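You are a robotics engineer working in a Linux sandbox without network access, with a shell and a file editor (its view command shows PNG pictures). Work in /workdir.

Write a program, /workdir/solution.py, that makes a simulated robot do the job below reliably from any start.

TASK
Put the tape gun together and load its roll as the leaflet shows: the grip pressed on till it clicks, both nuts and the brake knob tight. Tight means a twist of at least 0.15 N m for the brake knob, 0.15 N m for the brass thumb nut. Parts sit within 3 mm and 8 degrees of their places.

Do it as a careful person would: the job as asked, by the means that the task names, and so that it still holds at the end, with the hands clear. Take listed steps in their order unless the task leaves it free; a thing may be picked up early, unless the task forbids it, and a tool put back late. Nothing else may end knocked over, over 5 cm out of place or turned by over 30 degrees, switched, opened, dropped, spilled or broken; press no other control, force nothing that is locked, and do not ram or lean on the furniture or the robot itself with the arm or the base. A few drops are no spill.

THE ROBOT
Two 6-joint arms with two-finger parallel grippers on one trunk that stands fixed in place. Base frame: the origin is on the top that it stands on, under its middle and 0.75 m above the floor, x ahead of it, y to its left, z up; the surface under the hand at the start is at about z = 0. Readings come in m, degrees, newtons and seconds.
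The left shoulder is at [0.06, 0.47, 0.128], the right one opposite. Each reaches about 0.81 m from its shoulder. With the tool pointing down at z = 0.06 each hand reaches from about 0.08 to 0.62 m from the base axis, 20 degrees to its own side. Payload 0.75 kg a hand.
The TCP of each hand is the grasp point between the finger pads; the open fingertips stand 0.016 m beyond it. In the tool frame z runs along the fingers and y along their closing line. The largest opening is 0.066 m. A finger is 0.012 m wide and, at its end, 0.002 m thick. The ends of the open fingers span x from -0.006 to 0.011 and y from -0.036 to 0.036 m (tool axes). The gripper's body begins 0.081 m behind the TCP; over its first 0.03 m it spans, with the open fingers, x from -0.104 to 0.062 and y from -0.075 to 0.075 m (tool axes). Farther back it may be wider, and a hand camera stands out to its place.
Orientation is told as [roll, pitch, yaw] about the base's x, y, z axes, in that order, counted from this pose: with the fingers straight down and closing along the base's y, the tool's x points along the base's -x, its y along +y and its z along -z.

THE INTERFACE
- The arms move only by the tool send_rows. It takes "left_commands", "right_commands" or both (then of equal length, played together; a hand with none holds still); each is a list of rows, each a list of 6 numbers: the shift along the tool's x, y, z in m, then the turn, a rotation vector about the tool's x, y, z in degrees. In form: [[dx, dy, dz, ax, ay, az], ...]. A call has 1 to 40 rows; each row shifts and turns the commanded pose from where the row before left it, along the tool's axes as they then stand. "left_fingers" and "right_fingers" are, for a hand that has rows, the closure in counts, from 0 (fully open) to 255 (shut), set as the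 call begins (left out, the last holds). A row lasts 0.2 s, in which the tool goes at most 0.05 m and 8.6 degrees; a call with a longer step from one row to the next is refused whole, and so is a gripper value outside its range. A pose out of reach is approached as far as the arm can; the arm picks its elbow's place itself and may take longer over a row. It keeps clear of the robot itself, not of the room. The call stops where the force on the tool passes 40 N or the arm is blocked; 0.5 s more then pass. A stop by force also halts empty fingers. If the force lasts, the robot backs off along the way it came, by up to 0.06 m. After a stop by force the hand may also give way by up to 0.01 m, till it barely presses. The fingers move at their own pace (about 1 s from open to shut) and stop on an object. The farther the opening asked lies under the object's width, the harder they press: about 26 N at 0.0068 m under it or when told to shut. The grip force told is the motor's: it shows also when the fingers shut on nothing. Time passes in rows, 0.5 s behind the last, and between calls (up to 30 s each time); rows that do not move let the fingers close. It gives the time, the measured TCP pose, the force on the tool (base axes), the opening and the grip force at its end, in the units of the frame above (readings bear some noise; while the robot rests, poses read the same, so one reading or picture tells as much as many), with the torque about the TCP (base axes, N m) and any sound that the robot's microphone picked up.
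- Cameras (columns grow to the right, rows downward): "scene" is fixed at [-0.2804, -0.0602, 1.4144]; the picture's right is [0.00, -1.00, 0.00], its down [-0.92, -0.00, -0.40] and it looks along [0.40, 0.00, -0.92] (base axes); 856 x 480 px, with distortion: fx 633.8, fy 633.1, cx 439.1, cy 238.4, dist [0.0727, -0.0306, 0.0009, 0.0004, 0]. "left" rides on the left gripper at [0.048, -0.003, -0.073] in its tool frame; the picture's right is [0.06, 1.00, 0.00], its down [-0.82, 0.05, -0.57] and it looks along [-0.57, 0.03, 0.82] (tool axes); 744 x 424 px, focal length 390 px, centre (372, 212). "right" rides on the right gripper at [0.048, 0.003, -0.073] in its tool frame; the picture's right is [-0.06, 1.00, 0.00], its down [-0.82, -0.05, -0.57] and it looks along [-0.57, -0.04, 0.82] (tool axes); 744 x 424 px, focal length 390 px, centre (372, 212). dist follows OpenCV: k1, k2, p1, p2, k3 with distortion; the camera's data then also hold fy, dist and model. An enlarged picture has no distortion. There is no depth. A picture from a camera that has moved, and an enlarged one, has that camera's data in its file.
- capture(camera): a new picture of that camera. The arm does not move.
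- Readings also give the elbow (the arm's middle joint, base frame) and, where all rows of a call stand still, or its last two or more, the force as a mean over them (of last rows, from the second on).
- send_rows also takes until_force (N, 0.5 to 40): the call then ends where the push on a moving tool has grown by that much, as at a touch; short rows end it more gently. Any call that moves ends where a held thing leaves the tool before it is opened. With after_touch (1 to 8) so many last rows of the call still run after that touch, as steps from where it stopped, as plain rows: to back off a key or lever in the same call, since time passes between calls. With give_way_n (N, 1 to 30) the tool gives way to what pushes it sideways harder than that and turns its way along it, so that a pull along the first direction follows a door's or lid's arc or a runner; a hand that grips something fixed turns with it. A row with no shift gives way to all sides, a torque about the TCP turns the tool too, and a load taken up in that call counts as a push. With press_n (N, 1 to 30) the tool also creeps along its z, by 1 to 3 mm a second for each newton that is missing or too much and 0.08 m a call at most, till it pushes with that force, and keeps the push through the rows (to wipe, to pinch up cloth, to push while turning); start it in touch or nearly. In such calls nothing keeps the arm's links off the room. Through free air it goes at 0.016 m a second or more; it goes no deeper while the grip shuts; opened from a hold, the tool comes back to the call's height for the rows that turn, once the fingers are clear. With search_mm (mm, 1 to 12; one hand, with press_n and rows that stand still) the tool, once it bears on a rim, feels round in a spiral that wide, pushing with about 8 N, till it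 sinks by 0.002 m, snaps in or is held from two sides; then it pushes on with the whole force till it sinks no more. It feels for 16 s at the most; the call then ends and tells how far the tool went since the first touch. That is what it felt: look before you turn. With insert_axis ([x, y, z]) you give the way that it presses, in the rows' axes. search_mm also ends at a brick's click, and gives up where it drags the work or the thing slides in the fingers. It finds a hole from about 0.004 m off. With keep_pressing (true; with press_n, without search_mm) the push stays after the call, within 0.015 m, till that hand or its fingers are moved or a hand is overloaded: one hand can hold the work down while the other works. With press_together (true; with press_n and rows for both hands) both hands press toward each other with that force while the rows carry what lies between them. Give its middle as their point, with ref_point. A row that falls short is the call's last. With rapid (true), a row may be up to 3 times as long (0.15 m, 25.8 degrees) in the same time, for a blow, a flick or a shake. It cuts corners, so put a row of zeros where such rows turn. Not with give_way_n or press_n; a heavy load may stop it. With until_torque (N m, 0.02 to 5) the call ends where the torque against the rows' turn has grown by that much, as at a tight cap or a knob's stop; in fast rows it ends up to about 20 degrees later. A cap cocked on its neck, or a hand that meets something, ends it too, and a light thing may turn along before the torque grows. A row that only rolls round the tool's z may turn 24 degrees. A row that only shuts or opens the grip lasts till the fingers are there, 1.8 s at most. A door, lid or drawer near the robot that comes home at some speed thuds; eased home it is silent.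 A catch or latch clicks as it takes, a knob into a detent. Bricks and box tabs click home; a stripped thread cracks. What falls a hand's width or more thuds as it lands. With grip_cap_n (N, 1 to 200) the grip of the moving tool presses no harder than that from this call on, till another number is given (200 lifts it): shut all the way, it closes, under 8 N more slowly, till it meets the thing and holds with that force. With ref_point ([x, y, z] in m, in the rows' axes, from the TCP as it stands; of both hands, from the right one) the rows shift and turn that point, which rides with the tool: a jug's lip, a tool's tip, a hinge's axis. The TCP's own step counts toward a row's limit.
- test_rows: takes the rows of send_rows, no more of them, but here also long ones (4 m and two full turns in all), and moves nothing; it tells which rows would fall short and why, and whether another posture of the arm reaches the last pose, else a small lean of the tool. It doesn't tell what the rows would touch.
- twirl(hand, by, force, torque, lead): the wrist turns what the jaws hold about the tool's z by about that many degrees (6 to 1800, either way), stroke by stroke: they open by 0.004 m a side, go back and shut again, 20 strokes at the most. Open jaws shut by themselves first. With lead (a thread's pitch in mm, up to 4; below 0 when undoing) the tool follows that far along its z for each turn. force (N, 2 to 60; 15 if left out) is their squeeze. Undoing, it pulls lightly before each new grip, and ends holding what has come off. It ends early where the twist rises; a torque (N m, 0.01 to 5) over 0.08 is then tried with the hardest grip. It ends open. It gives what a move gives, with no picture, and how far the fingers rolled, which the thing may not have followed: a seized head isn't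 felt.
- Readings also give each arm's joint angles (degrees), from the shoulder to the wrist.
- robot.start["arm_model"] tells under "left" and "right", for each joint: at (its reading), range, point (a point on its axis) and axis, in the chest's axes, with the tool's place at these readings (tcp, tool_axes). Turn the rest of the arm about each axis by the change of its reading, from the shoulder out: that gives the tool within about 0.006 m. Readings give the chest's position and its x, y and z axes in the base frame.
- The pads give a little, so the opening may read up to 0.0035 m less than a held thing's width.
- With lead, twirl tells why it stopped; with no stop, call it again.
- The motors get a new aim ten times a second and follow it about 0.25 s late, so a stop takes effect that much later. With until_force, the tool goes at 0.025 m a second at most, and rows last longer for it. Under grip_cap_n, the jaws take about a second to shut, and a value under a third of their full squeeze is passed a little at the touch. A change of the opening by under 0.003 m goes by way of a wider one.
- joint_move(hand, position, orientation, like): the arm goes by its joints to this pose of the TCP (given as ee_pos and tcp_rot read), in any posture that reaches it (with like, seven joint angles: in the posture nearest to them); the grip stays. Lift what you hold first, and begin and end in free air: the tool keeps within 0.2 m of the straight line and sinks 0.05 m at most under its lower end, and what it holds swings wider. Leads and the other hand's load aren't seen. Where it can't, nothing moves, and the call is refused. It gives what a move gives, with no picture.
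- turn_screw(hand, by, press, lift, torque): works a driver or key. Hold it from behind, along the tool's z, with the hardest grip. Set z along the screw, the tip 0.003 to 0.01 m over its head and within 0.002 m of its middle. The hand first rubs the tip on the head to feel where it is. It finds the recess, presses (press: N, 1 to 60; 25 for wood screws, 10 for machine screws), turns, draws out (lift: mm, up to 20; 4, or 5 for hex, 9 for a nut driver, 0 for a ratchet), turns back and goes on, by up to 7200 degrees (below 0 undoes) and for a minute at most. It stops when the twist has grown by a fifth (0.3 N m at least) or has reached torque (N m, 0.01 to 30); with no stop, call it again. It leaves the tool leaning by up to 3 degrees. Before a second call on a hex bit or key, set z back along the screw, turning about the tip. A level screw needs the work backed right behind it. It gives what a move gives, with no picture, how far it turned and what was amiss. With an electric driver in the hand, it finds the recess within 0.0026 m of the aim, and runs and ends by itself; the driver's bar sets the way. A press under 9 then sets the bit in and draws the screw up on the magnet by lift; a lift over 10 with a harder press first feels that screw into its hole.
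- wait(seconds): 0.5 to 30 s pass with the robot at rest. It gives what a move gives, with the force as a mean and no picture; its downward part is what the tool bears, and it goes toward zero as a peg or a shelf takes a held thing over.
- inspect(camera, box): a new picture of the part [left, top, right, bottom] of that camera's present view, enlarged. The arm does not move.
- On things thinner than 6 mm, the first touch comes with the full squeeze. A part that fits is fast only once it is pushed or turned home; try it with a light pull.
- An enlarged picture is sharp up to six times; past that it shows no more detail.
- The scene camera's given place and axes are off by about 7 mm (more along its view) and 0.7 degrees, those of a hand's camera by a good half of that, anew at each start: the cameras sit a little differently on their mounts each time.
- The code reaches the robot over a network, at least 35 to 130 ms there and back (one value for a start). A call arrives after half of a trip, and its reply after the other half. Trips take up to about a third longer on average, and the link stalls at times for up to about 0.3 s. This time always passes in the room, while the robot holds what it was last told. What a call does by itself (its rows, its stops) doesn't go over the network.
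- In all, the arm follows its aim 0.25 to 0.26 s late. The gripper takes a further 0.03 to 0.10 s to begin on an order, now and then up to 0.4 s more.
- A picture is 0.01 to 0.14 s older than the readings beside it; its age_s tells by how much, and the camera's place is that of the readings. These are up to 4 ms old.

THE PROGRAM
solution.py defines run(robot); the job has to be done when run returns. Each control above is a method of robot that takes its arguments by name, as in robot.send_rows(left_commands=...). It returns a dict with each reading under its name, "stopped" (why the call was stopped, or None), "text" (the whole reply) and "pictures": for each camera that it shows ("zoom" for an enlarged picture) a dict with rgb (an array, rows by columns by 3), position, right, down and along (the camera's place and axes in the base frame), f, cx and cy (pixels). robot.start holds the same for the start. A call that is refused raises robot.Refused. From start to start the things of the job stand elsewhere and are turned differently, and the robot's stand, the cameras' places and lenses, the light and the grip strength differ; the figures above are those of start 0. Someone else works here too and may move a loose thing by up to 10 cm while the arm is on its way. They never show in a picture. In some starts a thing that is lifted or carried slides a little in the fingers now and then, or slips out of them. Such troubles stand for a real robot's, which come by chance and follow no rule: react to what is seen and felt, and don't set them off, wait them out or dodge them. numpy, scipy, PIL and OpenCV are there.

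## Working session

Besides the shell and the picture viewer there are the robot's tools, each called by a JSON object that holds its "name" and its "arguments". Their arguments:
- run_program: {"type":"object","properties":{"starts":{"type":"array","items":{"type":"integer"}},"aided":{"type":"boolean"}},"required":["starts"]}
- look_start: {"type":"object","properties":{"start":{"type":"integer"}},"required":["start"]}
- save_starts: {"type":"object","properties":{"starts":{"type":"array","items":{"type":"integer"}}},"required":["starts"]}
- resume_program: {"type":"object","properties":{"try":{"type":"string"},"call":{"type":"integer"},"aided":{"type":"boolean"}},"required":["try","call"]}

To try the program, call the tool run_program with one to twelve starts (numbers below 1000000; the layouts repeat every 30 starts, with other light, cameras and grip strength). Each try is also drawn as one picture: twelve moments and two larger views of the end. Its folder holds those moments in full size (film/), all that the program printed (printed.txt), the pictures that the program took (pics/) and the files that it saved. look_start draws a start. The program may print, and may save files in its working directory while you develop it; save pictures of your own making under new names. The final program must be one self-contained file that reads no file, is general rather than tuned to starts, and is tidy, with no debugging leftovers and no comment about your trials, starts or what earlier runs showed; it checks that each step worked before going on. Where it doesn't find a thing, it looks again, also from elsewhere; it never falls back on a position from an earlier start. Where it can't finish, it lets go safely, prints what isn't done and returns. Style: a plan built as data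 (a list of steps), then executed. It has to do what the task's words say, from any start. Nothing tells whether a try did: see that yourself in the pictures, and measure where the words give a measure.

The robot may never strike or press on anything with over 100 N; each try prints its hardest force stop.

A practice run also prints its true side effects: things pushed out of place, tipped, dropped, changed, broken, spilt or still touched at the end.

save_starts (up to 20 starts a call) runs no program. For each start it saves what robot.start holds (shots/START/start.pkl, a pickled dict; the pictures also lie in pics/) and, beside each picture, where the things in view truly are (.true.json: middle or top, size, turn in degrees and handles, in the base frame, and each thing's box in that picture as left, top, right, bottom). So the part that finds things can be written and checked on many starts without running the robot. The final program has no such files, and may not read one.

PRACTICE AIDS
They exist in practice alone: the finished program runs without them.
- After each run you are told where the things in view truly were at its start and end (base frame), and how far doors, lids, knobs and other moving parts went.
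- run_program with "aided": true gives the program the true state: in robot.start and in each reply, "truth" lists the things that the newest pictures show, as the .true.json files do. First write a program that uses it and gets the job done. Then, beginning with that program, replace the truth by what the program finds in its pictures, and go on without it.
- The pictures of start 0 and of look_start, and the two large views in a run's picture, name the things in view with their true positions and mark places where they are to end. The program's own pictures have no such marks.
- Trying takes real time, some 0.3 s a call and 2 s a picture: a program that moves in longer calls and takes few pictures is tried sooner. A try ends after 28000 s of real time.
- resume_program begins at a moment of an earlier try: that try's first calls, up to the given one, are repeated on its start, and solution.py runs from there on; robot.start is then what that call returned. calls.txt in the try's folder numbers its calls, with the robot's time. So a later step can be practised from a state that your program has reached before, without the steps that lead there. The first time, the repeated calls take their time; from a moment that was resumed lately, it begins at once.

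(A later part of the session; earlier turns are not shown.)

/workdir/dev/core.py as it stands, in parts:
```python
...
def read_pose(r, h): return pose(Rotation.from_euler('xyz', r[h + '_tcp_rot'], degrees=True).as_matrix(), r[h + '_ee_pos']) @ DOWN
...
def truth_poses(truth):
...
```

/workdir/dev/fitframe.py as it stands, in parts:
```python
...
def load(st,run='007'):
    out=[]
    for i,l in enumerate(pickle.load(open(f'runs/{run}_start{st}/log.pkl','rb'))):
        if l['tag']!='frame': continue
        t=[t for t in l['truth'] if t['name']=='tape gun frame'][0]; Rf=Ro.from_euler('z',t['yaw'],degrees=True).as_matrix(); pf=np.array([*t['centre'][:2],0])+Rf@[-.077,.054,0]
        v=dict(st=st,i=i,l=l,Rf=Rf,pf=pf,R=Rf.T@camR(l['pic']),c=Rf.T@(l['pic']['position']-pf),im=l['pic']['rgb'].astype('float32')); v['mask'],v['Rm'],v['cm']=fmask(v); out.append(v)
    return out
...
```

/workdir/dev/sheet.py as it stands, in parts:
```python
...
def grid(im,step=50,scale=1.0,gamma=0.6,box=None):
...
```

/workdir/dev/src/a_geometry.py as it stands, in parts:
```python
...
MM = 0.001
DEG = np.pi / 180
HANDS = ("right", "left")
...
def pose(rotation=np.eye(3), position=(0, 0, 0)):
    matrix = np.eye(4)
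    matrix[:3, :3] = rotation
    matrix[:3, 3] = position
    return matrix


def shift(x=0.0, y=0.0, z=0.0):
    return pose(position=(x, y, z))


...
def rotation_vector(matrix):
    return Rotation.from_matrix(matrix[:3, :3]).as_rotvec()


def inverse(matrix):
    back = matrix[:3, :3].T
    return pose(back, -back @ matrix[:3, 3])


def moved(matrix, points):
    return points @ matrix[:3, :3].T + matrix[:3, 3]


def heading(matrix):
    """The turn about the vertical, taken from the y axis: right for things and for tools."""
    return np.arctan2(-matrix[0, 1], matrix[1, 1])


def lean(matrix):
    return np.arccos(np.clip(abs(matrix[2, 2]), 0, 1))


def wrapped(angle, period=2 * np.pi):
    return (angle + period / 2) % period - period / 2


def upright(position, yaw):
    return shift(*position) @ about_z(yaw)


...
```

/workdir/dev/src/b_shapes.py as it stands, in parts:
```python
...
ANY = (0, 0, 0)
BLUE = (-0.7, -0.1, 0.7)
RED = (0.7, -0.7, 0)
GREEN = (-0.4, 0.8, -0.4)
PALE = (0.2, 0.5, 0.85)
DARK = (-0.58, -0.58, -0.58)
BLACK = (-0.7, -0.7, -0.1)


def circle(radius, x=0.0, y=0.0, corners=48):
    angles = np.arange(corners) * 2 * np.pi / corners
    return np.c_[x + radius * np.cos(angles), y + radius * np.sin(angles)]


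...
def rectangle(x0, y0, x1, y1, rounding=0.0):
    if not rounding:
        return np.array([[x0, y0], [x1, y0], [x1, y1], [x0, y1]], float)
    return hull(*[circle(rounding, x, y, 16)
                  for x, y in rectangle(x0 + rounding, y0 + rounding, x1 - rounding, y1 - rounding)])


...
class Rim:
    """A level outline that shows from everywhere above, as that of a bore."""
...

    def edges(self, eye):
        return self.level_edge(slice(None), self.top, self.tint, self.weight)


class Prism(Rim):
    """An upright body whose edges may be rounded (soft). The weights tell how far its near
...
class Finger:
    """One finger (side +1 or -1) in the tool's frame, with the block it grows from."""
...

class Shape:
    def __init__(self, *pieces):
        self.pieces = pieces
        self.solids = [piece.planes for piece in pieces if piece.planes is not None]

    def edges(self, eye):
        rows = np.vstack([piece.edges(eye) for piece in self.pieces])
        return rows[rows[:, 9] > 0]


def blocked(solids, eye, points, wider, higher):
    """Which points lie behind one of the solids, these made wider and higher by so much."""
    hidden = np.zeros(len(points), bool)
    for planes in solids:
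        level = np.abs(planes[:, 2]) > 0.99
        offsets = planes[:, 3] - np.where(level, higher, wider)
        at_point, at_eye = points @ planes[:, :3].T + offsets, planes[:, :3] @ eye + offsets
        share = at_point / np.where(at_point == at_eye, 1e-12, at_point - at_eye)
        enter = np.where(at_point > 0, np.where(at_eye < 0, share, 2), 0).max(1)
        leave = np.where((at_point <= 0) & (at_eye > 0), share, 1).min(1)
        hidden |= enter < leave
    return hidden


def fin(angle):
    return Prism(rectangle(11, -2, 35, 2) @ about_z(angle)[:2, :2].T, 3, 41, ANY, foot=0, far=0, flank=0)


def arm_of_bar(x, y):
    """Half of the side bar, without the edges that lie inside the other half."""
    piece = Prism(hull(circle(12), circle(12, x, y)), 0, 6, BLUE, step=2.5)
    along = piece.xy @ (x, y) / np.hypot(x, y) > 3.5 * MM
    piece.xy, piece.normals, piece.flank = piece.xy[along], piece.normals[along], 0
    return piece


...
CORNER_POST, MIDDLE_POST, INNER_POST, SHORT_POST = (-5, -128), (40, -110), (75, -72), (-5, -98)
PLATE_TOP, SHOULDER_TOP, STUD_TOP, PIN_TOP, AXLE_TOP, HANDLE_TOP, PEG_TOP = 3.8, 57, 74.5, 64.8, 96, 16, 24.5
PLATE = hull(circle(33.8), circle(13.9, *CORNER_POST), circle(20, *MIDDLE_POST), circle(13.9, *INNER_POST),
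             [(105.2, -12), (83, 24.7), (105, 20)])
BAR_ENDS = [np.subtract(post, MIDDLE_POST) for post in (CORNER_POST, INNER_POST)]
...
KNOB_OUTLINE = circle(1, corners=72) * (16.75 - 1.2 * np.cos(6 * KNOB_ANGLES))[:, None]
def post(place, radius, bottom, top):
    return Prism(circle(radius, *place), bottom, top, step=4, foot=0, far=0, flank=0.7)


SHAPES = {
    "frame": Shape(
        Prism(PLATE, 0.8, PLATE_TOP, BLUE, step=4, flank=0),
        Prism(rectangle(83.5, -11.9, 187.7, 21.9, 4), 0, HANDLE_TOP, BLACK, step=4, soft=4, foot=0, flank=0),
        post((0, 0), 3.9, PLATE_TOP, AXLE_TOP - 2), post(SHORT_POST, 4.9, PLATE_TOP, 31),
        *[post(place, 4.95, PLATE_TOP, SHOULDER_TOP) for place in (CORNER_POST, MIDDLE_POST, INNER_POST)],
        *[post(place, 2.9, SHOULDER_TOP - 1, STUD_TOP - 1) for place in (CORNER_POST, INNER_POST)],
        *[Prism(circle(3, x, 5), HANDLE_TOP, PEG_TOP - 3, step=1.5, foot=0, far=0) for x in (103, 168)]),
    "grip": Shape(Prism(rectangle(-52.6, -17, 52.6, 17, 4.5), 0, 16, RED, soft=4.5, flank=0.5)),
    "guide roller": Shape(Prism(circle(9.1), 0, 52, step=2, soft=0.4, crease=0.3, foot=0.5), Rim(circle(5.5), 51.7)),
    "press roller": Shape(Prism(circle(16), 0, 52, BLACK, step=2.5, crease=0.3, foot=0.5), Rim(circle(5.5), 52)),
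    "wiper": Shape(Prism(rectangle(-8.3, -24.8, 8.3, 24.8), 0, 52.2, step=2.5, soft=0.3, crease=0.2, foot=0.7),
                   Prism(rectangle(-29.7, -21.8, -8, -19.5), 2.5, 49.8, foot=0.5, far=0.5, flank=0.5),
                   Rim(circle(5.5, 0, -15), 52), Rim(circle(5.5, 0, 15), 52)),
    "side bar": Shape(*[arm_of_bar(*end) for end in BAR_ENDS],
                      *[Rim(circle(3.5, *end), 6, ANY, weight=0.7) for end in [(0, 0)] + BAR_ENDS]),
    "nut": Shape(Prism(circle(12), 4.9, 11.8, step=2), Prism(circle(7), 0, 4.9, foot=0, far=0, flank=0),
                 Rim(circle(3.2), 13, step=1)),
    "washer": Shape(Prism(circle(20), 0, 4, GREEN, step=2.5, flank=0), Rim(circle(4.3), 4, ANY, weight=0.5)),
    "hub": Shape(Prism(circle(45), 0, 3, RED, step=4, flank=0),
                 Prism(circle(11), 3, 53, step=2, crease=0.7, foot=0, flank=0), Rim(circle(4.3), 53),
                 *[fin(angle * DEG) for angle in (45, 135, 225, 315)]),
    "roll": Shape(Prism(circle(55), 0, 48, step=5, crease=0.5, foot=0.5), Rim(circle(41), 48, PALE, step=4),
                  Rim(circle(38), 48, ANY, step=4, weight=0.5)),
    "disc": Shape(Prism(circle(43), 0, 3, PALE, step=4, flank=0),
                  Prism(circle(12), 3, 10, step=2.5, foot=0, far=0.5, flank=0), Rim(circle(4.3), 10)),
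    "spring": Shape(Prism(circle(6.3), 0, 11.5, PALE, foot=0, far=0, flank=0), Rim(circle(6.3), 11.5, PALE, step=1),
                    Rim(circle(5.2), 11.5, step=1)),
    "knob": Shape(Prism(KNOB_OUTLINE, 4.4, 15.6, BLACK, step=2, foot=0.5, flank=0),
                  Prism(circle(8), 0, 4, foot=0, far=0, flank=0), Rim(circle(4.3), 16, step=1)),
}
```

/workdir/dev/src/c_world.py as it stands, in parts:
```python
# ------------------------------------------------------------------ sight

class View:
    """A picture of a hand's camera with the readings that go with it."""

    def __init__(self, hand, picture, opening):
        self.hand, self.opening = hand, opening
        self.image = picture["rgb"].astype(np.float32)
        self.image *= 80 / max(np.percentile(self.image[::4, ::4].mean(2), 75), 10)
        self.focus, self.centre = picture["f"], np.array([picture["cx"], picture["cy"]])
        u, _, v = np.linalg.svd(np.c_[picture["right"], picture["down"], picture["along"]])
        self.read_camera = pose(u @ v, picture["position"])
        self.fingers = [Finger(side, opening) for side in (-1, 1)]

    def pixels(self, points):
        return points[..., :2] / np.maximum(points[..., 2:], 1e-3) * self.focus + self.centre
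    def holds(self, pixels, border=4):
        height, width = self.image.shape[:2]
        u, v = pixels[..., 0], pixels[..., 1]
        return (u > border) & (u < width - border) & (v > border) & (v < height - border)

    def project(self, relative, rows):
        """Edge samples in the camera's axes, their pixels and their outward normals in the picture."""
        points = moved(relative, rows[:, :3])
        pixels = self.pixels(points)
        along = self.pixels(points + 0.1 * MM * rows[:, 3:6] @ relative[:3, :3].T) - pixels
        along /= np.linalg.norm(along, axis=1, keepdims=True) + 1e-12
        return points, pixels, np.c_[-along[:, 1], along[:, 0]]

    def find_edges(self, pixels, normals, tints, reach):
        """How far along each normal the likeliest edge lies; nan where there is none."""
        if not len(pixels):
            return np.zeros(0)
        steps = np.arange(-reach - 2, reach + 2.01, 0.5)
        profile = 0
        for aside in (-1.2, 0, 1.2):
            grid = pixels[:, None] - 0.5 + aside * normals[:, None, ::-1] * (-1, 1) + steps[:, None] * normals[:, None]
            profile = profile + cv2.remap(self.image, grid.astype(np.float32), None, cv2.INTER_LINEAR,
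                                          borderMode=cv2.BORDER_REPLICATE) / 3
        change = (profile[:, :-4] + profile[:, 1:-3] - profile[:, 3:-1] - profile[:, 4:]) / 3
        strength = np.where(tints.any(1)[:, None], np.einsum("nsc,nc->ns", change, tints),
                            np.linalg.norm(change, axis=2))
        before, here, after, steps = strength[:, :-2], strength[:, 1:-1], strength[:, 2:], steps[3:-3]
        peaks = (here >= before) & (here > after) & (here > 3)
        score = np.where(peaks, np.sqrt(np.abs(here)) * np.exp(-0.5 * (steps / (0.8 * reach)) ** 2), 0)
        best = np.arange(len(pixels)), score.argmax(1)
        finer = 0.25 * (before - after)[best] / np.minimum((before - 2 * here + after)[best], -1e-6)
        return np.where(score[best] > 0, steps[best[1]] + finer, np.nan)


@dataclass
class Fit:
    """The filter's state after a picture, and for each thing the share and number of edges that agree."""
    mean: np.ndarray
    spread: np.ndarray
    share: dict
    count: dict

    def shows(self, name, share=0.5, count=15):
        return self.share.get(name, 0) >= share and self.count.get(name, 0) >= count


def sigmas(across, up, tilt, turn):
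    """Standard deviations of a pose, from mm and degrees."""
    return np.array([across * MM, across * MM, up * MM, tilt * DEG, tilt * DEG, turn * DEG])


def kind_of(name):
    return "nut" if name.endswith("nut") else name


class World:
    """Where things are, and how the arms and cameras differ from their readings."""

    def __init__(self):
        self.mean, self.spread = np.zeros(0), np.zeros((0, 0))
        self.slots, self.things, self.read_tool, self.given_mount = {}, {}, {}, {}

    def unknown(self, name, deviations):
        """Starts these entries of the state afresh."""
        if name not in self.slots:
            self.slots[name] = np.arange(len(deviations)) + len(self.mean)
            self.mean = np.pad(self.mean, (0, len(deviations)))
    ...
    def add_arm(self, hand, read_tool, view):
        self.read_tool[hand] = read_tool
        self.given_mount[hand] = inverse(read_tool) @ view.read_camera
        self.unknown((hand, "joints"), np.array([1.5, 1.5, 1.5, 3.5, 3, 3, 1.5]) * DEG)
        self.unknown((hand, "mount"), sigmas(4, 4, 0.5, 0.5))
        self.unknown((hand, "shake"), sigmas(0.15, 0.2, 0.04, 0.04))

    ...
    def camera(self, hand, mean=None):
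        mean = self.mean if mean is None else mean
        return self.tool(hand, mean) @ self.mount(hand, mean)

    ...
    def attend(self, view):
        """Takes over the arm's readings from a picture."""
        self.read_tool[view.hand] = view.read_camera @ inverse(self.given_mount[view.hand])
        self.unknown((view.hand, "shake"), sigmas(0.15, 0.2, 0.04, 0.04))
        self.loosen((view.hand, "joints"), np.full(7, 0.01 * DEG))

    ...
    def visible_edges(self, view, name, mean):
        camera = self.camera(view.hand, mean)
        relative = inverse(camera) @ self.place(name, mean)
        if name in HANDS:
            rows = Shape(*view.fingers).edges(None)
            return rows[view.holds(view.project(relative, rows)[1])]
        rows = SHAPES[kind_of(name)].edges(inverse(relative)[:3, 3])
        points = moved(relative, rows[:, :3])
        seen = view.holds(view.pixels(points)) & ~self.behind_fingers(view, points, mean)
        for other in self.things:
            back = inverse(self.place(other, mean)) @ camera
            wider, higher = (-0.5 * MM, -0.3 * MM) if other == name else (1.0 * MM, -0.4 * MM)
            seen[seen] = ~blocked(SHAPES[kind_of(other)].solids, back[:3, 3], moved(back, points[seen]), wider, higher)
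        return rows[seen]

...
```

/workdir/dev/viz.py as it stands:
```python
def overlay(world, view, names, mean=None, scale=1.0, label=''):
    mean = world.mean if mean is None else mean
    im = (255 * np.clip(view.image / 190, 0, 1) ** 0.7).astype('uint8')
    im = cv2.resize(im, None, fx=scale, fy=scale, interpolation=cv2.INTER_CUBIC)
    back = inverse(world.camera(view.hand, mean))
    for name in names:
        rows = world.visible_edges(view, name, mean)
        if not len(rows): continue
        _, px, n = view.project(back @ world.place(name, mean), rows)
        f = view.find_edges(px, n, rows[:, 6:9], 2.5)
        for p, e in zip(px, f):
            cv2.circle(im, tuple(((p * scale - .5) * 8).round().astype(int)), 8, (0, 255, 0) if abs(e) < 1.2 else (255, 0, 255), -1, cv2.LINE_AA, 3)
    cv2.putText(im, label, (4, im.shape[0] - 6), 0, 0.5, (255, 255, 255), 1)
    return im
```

View /tmp/s.png

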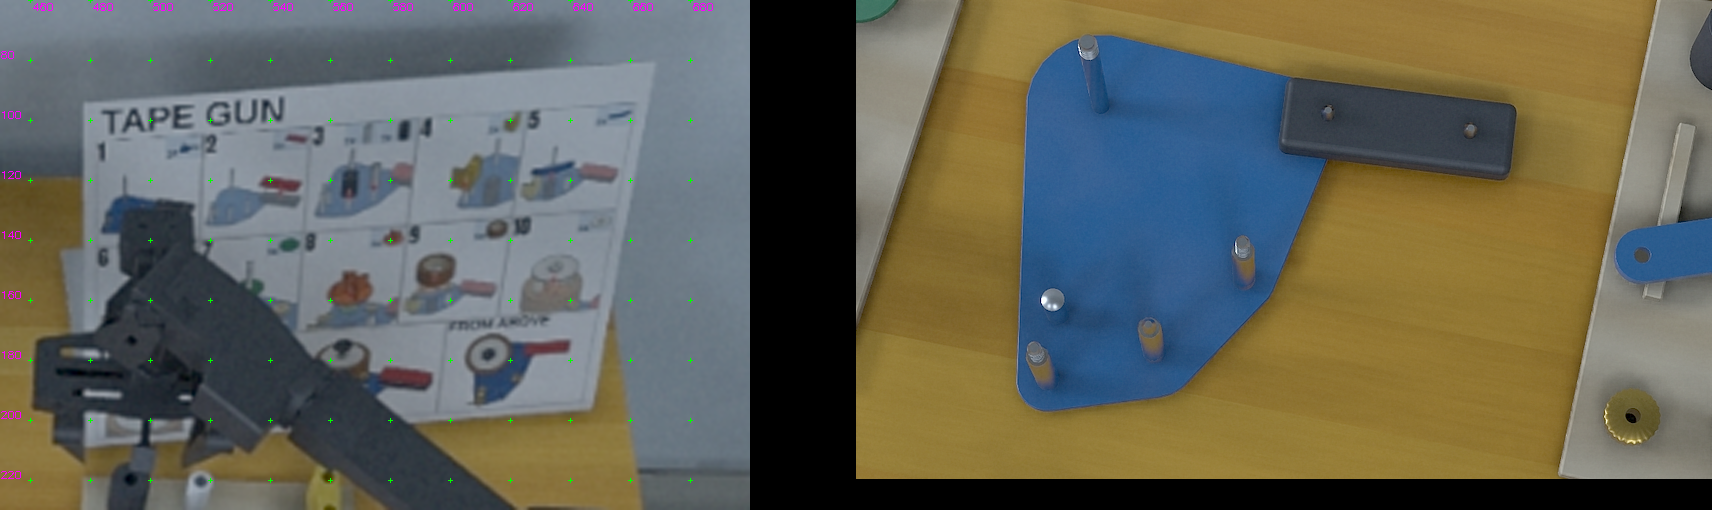

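```bash
cd /workdir; python3 - <<'E'
s=open('dev/src/b_shapes.py').read()
old=s[s.index('class Shape:'):s.index('def blocked(')]
new='''@dataclass
class Paint:
    """The colour on a ring round a shape's origin: log red and log blue over green, and log brightness."""
    radius: float
    z: float
    hue: tuple
    brightness: float

    def matches(self, colours):
        logs = np.log(colours + 3)
        hue = np.stack([logs[..., 0] - logs[..., 1], logs[..., 2] - logs[..., 1]], -1) - DAYLIGHT
        wanted = np.array(self.hue)
        strength = np.clip(hue @ wanted / (wanted @ wanted + 1e-9), 0.25, 1.5)
        return ((np.linalg.norm(hue - strength[..., None] * wanted, axis=-1) < 0.17 + 0.15 * np.linalg.norm(wanted))
                & (np.abs(logs.mean(-1) - np.log(80) - self.brightness) < 0.75))


class Shape:
    def __init__(self, paint, *pieces):
        self.paint, self.pieces = paint, pieces
        bodies = [piece for piece in pieces if piece.planes is not None]
        self.solids = [piece.planes for piece in bodies]
        self.points = np.vstack([np.c_[piece.xy, np.full(len(piece.xy), z)]
                                 for piece in bodies for z in (piece.bottom, piece.top)])
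        self.radius, self.height = np.hypot(*self.points.T[:2]).max(), self.points[:, 2].max()

    def edges(self, eye):
        rows = np.vstack([piece.edges(eye) for piece in self.pieces])
        return rows[rows[:, 9] > 0]


'''
s=s.replace(old,new)
s=s.replace('''BLACK = (-0.7, -0.7, -0.1)
''','''BLACK = (-0.7, -0.7, -0.1)
DAYLIGHT = (-0.1, 0.1)
''')
s=s.replace('''
    def edges(self, eye):
        return self.rows

''','''
''')
i=s.index('SHAPES = {')
s=s[:i]+'''SHAPES = {
    "frame": Shape(
        Paint(20, PLATE_TOP, (-0.7, 0.55), -0.4),
        Prism(PLATE, 0.8, PLATE_TOP, BLUE, step=4, flank=0),
        Prism(rectangle(83.5, -11.9, 187.7, 21.9, 4), 0, HANDLE_TOP, BLACK, step=4, soft=4, foot=0, flank=0),
        post((0, 0), 3.9, PLATE_TOP, AXLE_TOP - 2), post(SHORT_POST, 4.9, PLATE_TOP, 31),
        *[post(place, 4.95, PLATE_TOP, SHOULDER_TOP) for place in (CORNER_POST, MIDDLE_POST, INNER_POST)],
        *[post(place, 2.9, SHOULDER_TOP - 1, STUD_TOP - 1) for place in (CORNER_POST, INNER_POST)],
        *[Prism(circle(3, x, 5), HANDLE_TOP, PEG_TOP - 3, step=1.5, foot=0, far=0) for x in (103, 168)]),
    "grip": Shape(
        Paint(8, 16, (1.1, 0.05), -0.4),
        Prism(rectangle(-52.6, -17, 52.6, 17, 4.5), 0, 16, RED, soft=4.5, flank=0.5)),
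    "guide roller": Shape(
        Paint(7.3, 52, (0, 0), 0.5),
        Prism(circle(9.1), 0, 52, step=2, soft=0.4, crease=0.3, foot=0.5), Rim(circle(5.5), 51.7)),
    "press roller": Shape(
        Paint(11, 52, (-0.06, 0.12), -0.75),
        Prism(circle(16), 0, 52, BLACK, step=2.5, crease=0.3, foot=0.5), Rim(circle(5.5), 52)),
    "wiper": Shape(
        Paint(5, 52, (0.2, -1.05), -0.1),
        Prism(rectangle(-8.3, -24.8, 8.3, 24.8), 0, 52.2, step=2.5, soft=0.3, crease=0.2, foot=0.7),
        Prism(rectangle(-29.7, -21.8, -8, -19.5), 2.5, 49.8, foot=0.5, far=0.5, flank=0.5),
        Rim(circle(5.5, 0, -15), 52), Rim(circle(5.5, 0, 15), 52)),
    "side bar": Shape(
        Paint(7.5, 6, (-0.7, 0.55), -0.35),
        *[arm_of_bar(*end) for end in BAR_ENDS],
        *[Rim(circle(3.5, *end), 6, ANY, weight=0.7) for end in [(0, 0)] + BAR_ENDS]),
    "nut": Shape(
        Paint(8, 12.5, (0.25, -0.95), 0),
        Prism(circle(12), 4.9, 11.8, step=2), Prism(circle(7), 0, 4.9, foot=0, far=0, flank=0),
        Rim(circle(3.2), 13, step=1)),
    "washer": Shape(
        Paint(12, 4, (-0.8, -0.35), -0.4),
        Prism(circle(20), 0, 4, GREEN, step=2.5, flank=0), Rim(circle(4.3), 4, ANY, weight=0.5)),
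    "hub": Shape(
        Paint(7.7, 53, (0.7, -0.65), -0.1),
        Prism(circle(45), 0, 3, RED, step=4, flank=0),
        Prism(circle(11), 3, 53, step=2, crease=0.7, foot=0, flank=0), Rim(circle(4.3), 53),
        *[fin(angle * DEG) for angle in (45, 135, 225, 315)]),
    "roll": Shape(
        Paint(48, 48, (0.4, -0.57), -0.35),
        Prism(circle(55), 0, 48, step=5, crease=0.5, foot=0.5), Rim(circle(41), 48, PALE, step=4),
        Rim(circle(38), 48, ANY, step=4, weight=0.5)),
    "disc": Shape(
        Paint(28, 3, (0, 0), 0.5),
        Prism(circle(43), 0, 3, PALE, step=4, flank=0),
        Prism(circle(12), 3, 10, step=2.5, foot=0, far=0.5, flank=0), Rim(circle(4.3), 10)),
    "spring": Shape(
        Paint(5.8, 11.5, (0, 0), 0.45),
        Prism(circle(6.3), 0, 11.5, foot=0, far=0, flank=0),
        Rim(circle(6.3), 11.5, PALE, step=1), Rim(circle(5.2), 11.5, step=1)),
    "knob": Shape(
        Paint(10, 16, (-0.08, 0.13), -0.7),
        Prism(KNOB_OUTLINE, 4.4, 15.6, BLACK, step=2, foot=0.5, flank=0),
        Prism(circle(8), 0, 4.4, foot=0, far=0, flank=0), Rim(circle(4.3), 16, step=1)),
}

# The turn, in degrees, after which a shape looks the same; 0 for round ones.
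PERIOD = {"frame": 360, "grip": 180, "wiper": 360, "side bar": 360, "hub": 90, "knob": 60}


'''
open('dev/src/b_shapes.py','w').write(s)

s=open('dev/src/c_world.py').read()
s=s.replace('''        self.fingers = [Finger(side, opening) for side in (-1, 1)]
''','''        self.fingers = [Finger(side, opening) for side in (-1, 1)]
        self.slopes = {}
''')
s=s.replace('''    def find_edges(self''','''    def colours(self, pixels, image=None):
        return cv2.remap(self.image if image is None else image, (pixels - 0.5).astype(np.float32), None,
                         cv2.INTER_LINEAR, borderMode=cv2.BORDER_REPLICATE)

    def support(self, relative, rows, shifts, blur):
        """How well the edges agree with the picture at each of these shifts in the camera's axes."""
        if blur not in self.slopes:
            soft = cv2.GaussianBlur(self.image, None, blur)
            self.slopes[blur] = [cv2.Sobel(soft, cv2.CV_32F, 1 - k, k) * blur / 3 for k in (0, 1)]
        points, _, normals = self.project(relative, rows)
        pixels = self.pixels(points.astype(np.float32) + shifts[:, None].astype(np.float32))
        sideways, downward = (self.colours(pixels, slope) for slope in self.slopes[blur])
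        inward = -sideways * normals[:, :1] - downward * normals[:, 1:]
        along = np.square(sideways * normals[:, 1:] - downward * normals[:, :1]).sum(2)
        tinted, across = (inward * rows[:, 6:9]).sum(2), np.square(inward).sum(2)
        signed = np.where(rows[:, 6:9].any(1), np.clip(tinted * np.abs(tinted) * 2, -across, across), across)
        evidence = (signed - along) / (across + along + 30) * self.holds(pixels)
        return evidence @ rows[:, 9] / (rows[:, 9].sum() + 5)

    def find_edges(self''')
s=s.replace('''            grid = pixels[:, None] - 0.5 + aside * normals[:, None, ::-1] * (-1, 1) + steps[:, None] * normals[:, None]
            profile = profile + cv2.remap(self.image, grid.astype(np.float32), None, cv2.INTER_LINEAR,
                                          borderMode=cv2.BORDER_REPLICATE) / 3
''','''            grid = pixels[:, None] + aside * normals[:, None, ::-1] * (-1, 1) + steps[:, None] * normals[:, None]
            profile = profile + self.colours(grid) / 3
''')
s=s.replace('rows = Shape(*view.fingers).edges(None)','rows = np.vstack([finger.rows for finger in view.fingers])')
s=s.rstrip('\n')+'''

    def state_with(self, name, place):
        """The state in which this thing has that place in the room."""
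        parent, base = self.things[name]
        change = inverse(self.place(parent) @ base) @ place
        state = self.mean.copy()
        state[self.slots[name]] = np.r_[change[:3, 3], rotation_vector(change)]
        return state

    def candidates(self, view, name, around, span, turn, most=4):
        """The places that best match the picture, within span and turn of an upright place."""
        shape, period = SHAPES[kind_of(name)], PERIOD.get(name, 0) * DEG
        grain = np.clip(shape.radius / 12, 1 * MM, 4 * MM)
        back = inverse(self.camera(view.hand))
        blur = max(0.7, round(0.7 * grain * view.focus / np.linalg.norm((back @ around)[:3, 3]), 1))
        line = np.arange(-span, span + grain / 2, grain)
        spots = around[:3, 3] + np.stack(np.meshgrid(line, line, [0]), -1).reshape(-1, 3)
        spots = spots[spots[:, 0] < BENCH_END]
        ring = np.c_[circle(shape.paint.radius, corners=6), np.full(6, shape.paint.z)] * MM
        pixels = view.pixels(moved(back, spots[:, None] + ring)).reshape(-1, 6, 2)
        painted = [shape.paint.matches(view.colours(some)) & view.holds(some)
                   for some in np.array_split(pixels, len(pixels) // 20000 + 1) if len(some)]
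        spots = spots[np.vstack(painted).sum(1) >= 3] if painted else spots
        reach = min(turn, period / 2)
        turns = np.linspace(-reach, reach, 2 * int(np.ceil(reach * shape.radius / (2.2 * grain))) + 1)
        tiles = np.round((spots[:, :2] - around[:2, 3]) / 0.05) @ (1, 100)
        found = []
        for tile in np.unique(tiles):
            some = spots[tiles == tile]
            for angle in turns + heading(around):
                guess = upright(some.mean(0), angle)
                rows = shape.edges(inverse(back @ guess)[:3, 3])
                rows = rows[::len(rows) // 90 + 1]
                rows = rows[~blocked(shape.solids, inverse(back @ guess)[:3, 3], rows[:, :3], -0.5 * MM, -0.3 * MM)]
                scores = view.support(back @ guess, rows, (some - guess[:3, 3]) @ back[:3, :3].T, blur)
                found.append((scores.max(), upright(some[scores.argmax()], angle)))
        best = []
        for score, place in sorted(found, key=lambda entry: -entry[0]):
            if score > 0.12 and all(np.linalg.norm((place - other)[:2]) > 0.4 or distance(place, other) > 3 * grain
                                    for other in best) and len(best) < most:
                best.append(place)
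        self.scores = sorted([f[0] for f in found])[::-1]
        return best


'''
s=s.replace('''# ------------------------------------------------------------------ sight
''','''# ------------------------------------------------------------------ sight

BENCH_END = 0.48       # beyond this stand the leaflet, with its drawings of the parts, and boxes

''')
open('dev/src/c_world.py','w').write(s)
s=open('dev/src/a_geometry.py').read()
s=s.replace('''def lean(''','''def distance(a, b):
    """How far apart two poses are, seen from above."""
    return np.linalg.norm(a[:2, 3] - b[:2, 3])


def lean(''')
open('dev/src/a_geometry.py','w').write(s)
E
cat > /tmp/d.py <<'E'
exec(open('/workdir/dev/core.py').read())
R=pickle.load(open('/tmp/rec.pkl','rb')); cal=pickle.load(open('/tmp/cal.pkl','rb'))
for st in (17,24,9):
    L=pickle.load(open(f'runs/007_start{st}/log.pkl','rb')); w=World(); T={}
    for l in L:
        tp=truth_poses(l['truth'])
        if 'second nut' not in tp: tp.pop('first nut',None)
        T.update(tp)
    for h in HANDS:
        l=[l for l in L if l['cam']==h][0]; w.add_arm(h,read_pose(l['read'],h),View(h,l['pic'],.066))
        x,Rm,cm=cal[(st,h)]; w.mean[w.slots[h,'joints'][:6]]=x[:6]*DEG; d=inverse(w.given_mount[h])@pose(Rm,cm); w.mean[w.slots[h,'mount']]=np.r_[d[:3,3],rotation_vector(d)]
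    for tag,h,names,c in (('board','right',['grip','guide roller','press roller','wiper','side bar','first nut','spring','knob'],(.28,-.25,.008)),('reel','left',['washer','hub','roll','disc'],(.28,.28,.008))):
        for l in [l for l in L if l['tag']==tag][:2]:
            v=View(h,l['pic'],.066); w.attend(v); out=[]
            print(st,tag,w.camera(h)[:3,3],l['read'][h+'_tcp_rot'])
            for n in names:
                t=time.time(); C=w.candidates(v,n,shift(*c),.16,np.pi)
                e=[(round(min(distance(p,T[k]) for k in T if kind_of(k)==kind_of(n))*1000),round(wrapped(heading(p)-heading(T[n]),PERIOD.get(n,1e-3)*DEG)/DEG)) for p in C]
                print('   ',n.ljust(13),e,np.round(w.scores[:4],2),round(time.time()-t,1))
E
python3 /tmp/d.py
```

```text
17 board [ 0.11 -0.25  0.27] [1.6, 0.0, 0.5]
    grip          [(7, 2), (4, 2), (7, -16), (13, 2)] [0.57 0.56 0.54 0.54] 0.6
    guide roller  [(3, 0), (202, 0), (16, 0), (41, 0)] [0.81 0.26 0.17 0.15] 0.2
    press roller  [(4, 0), (207, 0), (20, 0), (231, 0)] [0.86 0.45 0.43 0.22] 0.1
    wiper         [(4, 2), (4, -178), (146, 122), (119, -118)] [0.69 0.57 0.43 0.42] 3.6
    side bar      [(8, -2), (15, 14), (18, -166), (55, -25)] [0.75 0.54 0.38 0.35] 1.0
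    first nut     [(5, 0), (5, 0), (221, 0), (263, 0)] [0.81 0.75 0.58 0.45] 0.7
    spring        [] [ 0.01 -0.02 -0.21 -0.22] 0.1
    knob          [(3, 2), (3, 2), (3, -18), (248, 12)] [0.89 0.89 0.85 0.79] 0.6
17 board [ 0.23 -0.26  0.32] [2.5, 24.6, 1.6]
    grip          [(7, 2), (7, 2), (23, -7), (13, 2)] [0.6  0.59 0.57 0.57] 0.6
    guide roller  [(4, 0), (184, 0)] [0.85 0.28 0.04] 0.1
    press roller  [(5, 0), (191, 0), (196, 0), (182, 0)] [0.87 0.56 0.56 0.42] 0.2
    wiper         [(4, 2), (4, -178), (162, -178), (118, -68)] [0.75 0.67 0.51 0.45] 3.4
    side bar      [(6, -2), (22, 6), (18, -10), (48, 178)] [0.8  0.58 0.32 0.31] 1.0
    first nut     [(6, 0), (6, 0), (193, 0), (104, 0)] [0.76 0.76 0.6  0.53] 0.8
    spring        [(4, 0)] [ 0.33  0.01 -0.22] 0.1
    knob          [(5, 2), (5, 2), (3, -18), (225, 22)] [0.85 0.84 0.79 0.77] 0.5
17 reel [0.1  0.28 0.25] [-0.3, -0.3, -0.1]
    washer        [(6, 0)] [ 0.34  0.14  0.04 -0.04] 0.1
    hub           [(4, -14), (4, 4), (4, 40), (4, 22)] [0.51 0.5  0.5  0.49] 1.0
    roll          [(6, 0), (103, 0), (22, 0), (109, 0)] [0.67 0.26 0.23 0.22] 0.1
    disc          [(3, 0), (18, 0)] [0.83 0.63 0.57 0.26] 0.0
17 reel [0.21 0.28 0.31] [-0.8, 24.4, -0.5]
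    washer        [(3, 0)] [0.58 0.18 0.05 0.03] 0.1
    hub           [(3, -14), (3, -41), (3, -32), (3, 22)] [0.54 0.53 0.53 0.52] 0.8
    roll          [(1, 0), (114, 0), (106, 0), (26, 0)] [0.69 0.29 0.26 0.21] 0.1
    disc          [(3, 0)] [0.88 0.7  0.57 0.4 ] 0.0
24 board [ 0.11 -0.26  0.26] [2.1, -0.3, 0.3]
    grip          [(6, 1), (6, 1), (13, 1), (13, 1)] [0.44 0.43 0.29 0.28] 0.5
    guide roller  [(4, 0), (43, 0), (134, 0), (200, 0)] [0.84 0.24 0.2  0.19] 0.2
    press roller  [(4, 0), (205, 0), (214, 0), (205, 0)] [0.86 0.45 0.2  0.2 ] 0.1
    wiper         [(5, 1), (5, -179), (148, 121), (123, 101)] [0.72 0.59 0.45 0.43] 3.5
    side bar      [(10, -3), (25, 5), (22, -167), (23, -11)] [0.67 0.65 0.49 0.4 ] 0.7
    first nut     [(3, 0), (3, 0), (225, 0), (106, 0)] [0.8  0.8  0.77 0.74] 0.7
    spring        [] [ 0.1  -0.   -0.16 -0.16] 0.1
    knob          [(3, 1), (3, 1), (3, 21), (3, -19)] [0.88 0.88 0.81 0.81] 0.6
24 board [ 0.23 -0.26  0.32] [2.7, 24.4, 1.4]
    grip          [(5, 1), (1, 1), (12, 1), (12, 1)] [0.59 0.59 0.36 0.32] 0.5
    guide roller  [(3, 0), (184, 0)] [0.85 0.4  0.33 0.11] 0.1
    press roller  [(2, 0), (192, 0), (183, 0), (128, 0)] [0.86 0.65 0.56 0.36] 0.1
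    wiper         [(3, 1), (5, -179), (111, -159), (161, -169)] [0.76 0.63 0.43 0.4 ] 3.2
    side bar      [(6, -3), (19, 5), (24, -11), (53, 177)] [0.71 0.68 0.4  0.35] 0.8
    first nut     [(2, 0), (1, 0), (194, 0), (108, 0)] [0.77 0.76 0.75 0.71] 0.7
    spring        [(4, 0)] [ 0.34 -0.05 -0.06 -0.1 ] 0.1
    knob          [(3, 1), (3, 1), (3, -19), (3, 21)] [0.84 0.84 0.78 0.77] 0.7
24 reel [0.1  0.28 0.25] [-0.2, -0.6, 0.0]
    washer        [(8, 0)] [ 0.35  0.21 -0.   -0.02] 0.1
    hub           [(2, 3), (2, -42), (2, -15), (2, -33)] [0.55 0.54 0.54 0.54] 0.9
    roll          [(3, 0), (15, 0), (111, 0), (31, 0)] [0.77 0.31 0.27 0.24] 0.1
    disc          [(2, 0), (191, 0)] [0.74 0.64 0.14 0.03] 0.0
24 reel [0.22 0.28 0.3 ] [-0.5, 24.4, 0.0]
    washer        [(6, 0)] [ 0.47  0.41  0.09 -0.02] 0.1
    hub           [(2, -42), (2, 3), (2, -15), (2, 30)] [0.53 0.53 0.52 0.52] 0.6
    roll          [(3, 0), (119, 0), (114, 0), (21, 0)] [0.82 0.3  0.26 0.25] 0.1
    disc          [(2, 0)] [ 0.8   0.6   0.08 -0.02] 0.0
9 board [ 0.12 -0.26  0.26] [1.8, -0.1, 0.6]
    grip          [(2, -3), (2, -3), (10, -3), (10, -3)] [0.53 0.52 0.38 0.3 ] 0.7
    guide roller  [(2, 0), (14, 0), (177, 0), (202, 0)] [0.83 0.41 0.28 0.28] 0.2
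    press roller  [(3, 0), (205, 0), (111, 0), (66, 0)] [0.82 0.5  0.22 0.22] 0.2
    wiper         [(2, -3), (2, 177), (113, -73), (212, -53)] [0.74 0.61 0.57 0.49] 3.5
    side bar      [(2, 1), (24, 9), (53, -179), (10, -163)] [0.59 0.4  0.4  0.39] 1.1
    first nut     [(3, 0), (3, 0), (215, 0), (261, 0)] [0.78 0.76 0.57 0.48] 0.6
    spring        [] [0.09 0.07 0.06 0.05] 0.2
    knob          [(2, -3), (2, -3), (2, 17), (239, -3)] [0.86 0.86 0.82 0.76] 0.9
9 board [ 0.23 -0.26  0.31] [2.4, 24.4, 1.5]
    grip          [(5, -3), (5, -3), (42, -3), (9, 15)] [0.72 0.71 0.52 0.46] 0.7
    guide roller  [(3, 0), (188, 0), (87, 0), (167, 0)] [0.85 0.35 0.31 0.25] 0.2
    press roller  [(3, 0), (196, 0), (84, 0), (103, 0)] [0.87 0.59 0.24 0.16] 0.2
    wiper         [(2, -3), (2, 177), (137, -103), (89, -93)] [0.73 0.66 0.56 0.52] 3.0
    side bar      [(2, 1), (21, 9), (50, -179), (7, -163)] [0.61 0.39 0.37 0.36] 1.2
    first nut     [(3, 0), (3, 0), (186, 0), (110, 0)] [0.76 0.74 0.67 0.48] 0.7
    spring        [(3, 0), (264, 0)] [0.3  0.14 0.09 0.07] 0.2
    knob          [(2, -3), (2, -3), (4, 17), (216, -23)] [0.85 0.84 0.79 0.77] 0.8
9 reel [0.11 0.29 0.25] [-0.3, -0.3, -0.1]
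    washer        [(4, 0)] [0.3  0.15 0.01 0.01] 0.1
    hub           [(9, 18), (9, -9), (9, -45), (9, -45)] [0.4  0.39 0.38 0.38] 1.0
    roll          [(11, 0), (158, 0), (26, 0), (111, 0)] [0.71 0.32 0.29 0.29] 0.1
    disc          [(11, 0), (23, 0), (12, 0)] [0.88 0.36 0.27 0.15] 0.0
9 reel [0.22 0.29 0.3 ] [-0.5, 24.6, -0.2]
    washer        [(7, 0)] [ 0.52  0.09  0.07 -0.02] 0.1
    hub           [(11, 36), (11, 0), (11, -45), (11, -18)] [0.32 0.3  0.3  0.29] 0.9
    roll          [(15, 0), (138, 0), (25, 0), (136, 0)] [0.7  0.39 0.34 0.22] 0.1
    disc          [(11, 0), (26, 0), (12, 0)] [0.87 0.3  0.12 0.03] 0.0
```

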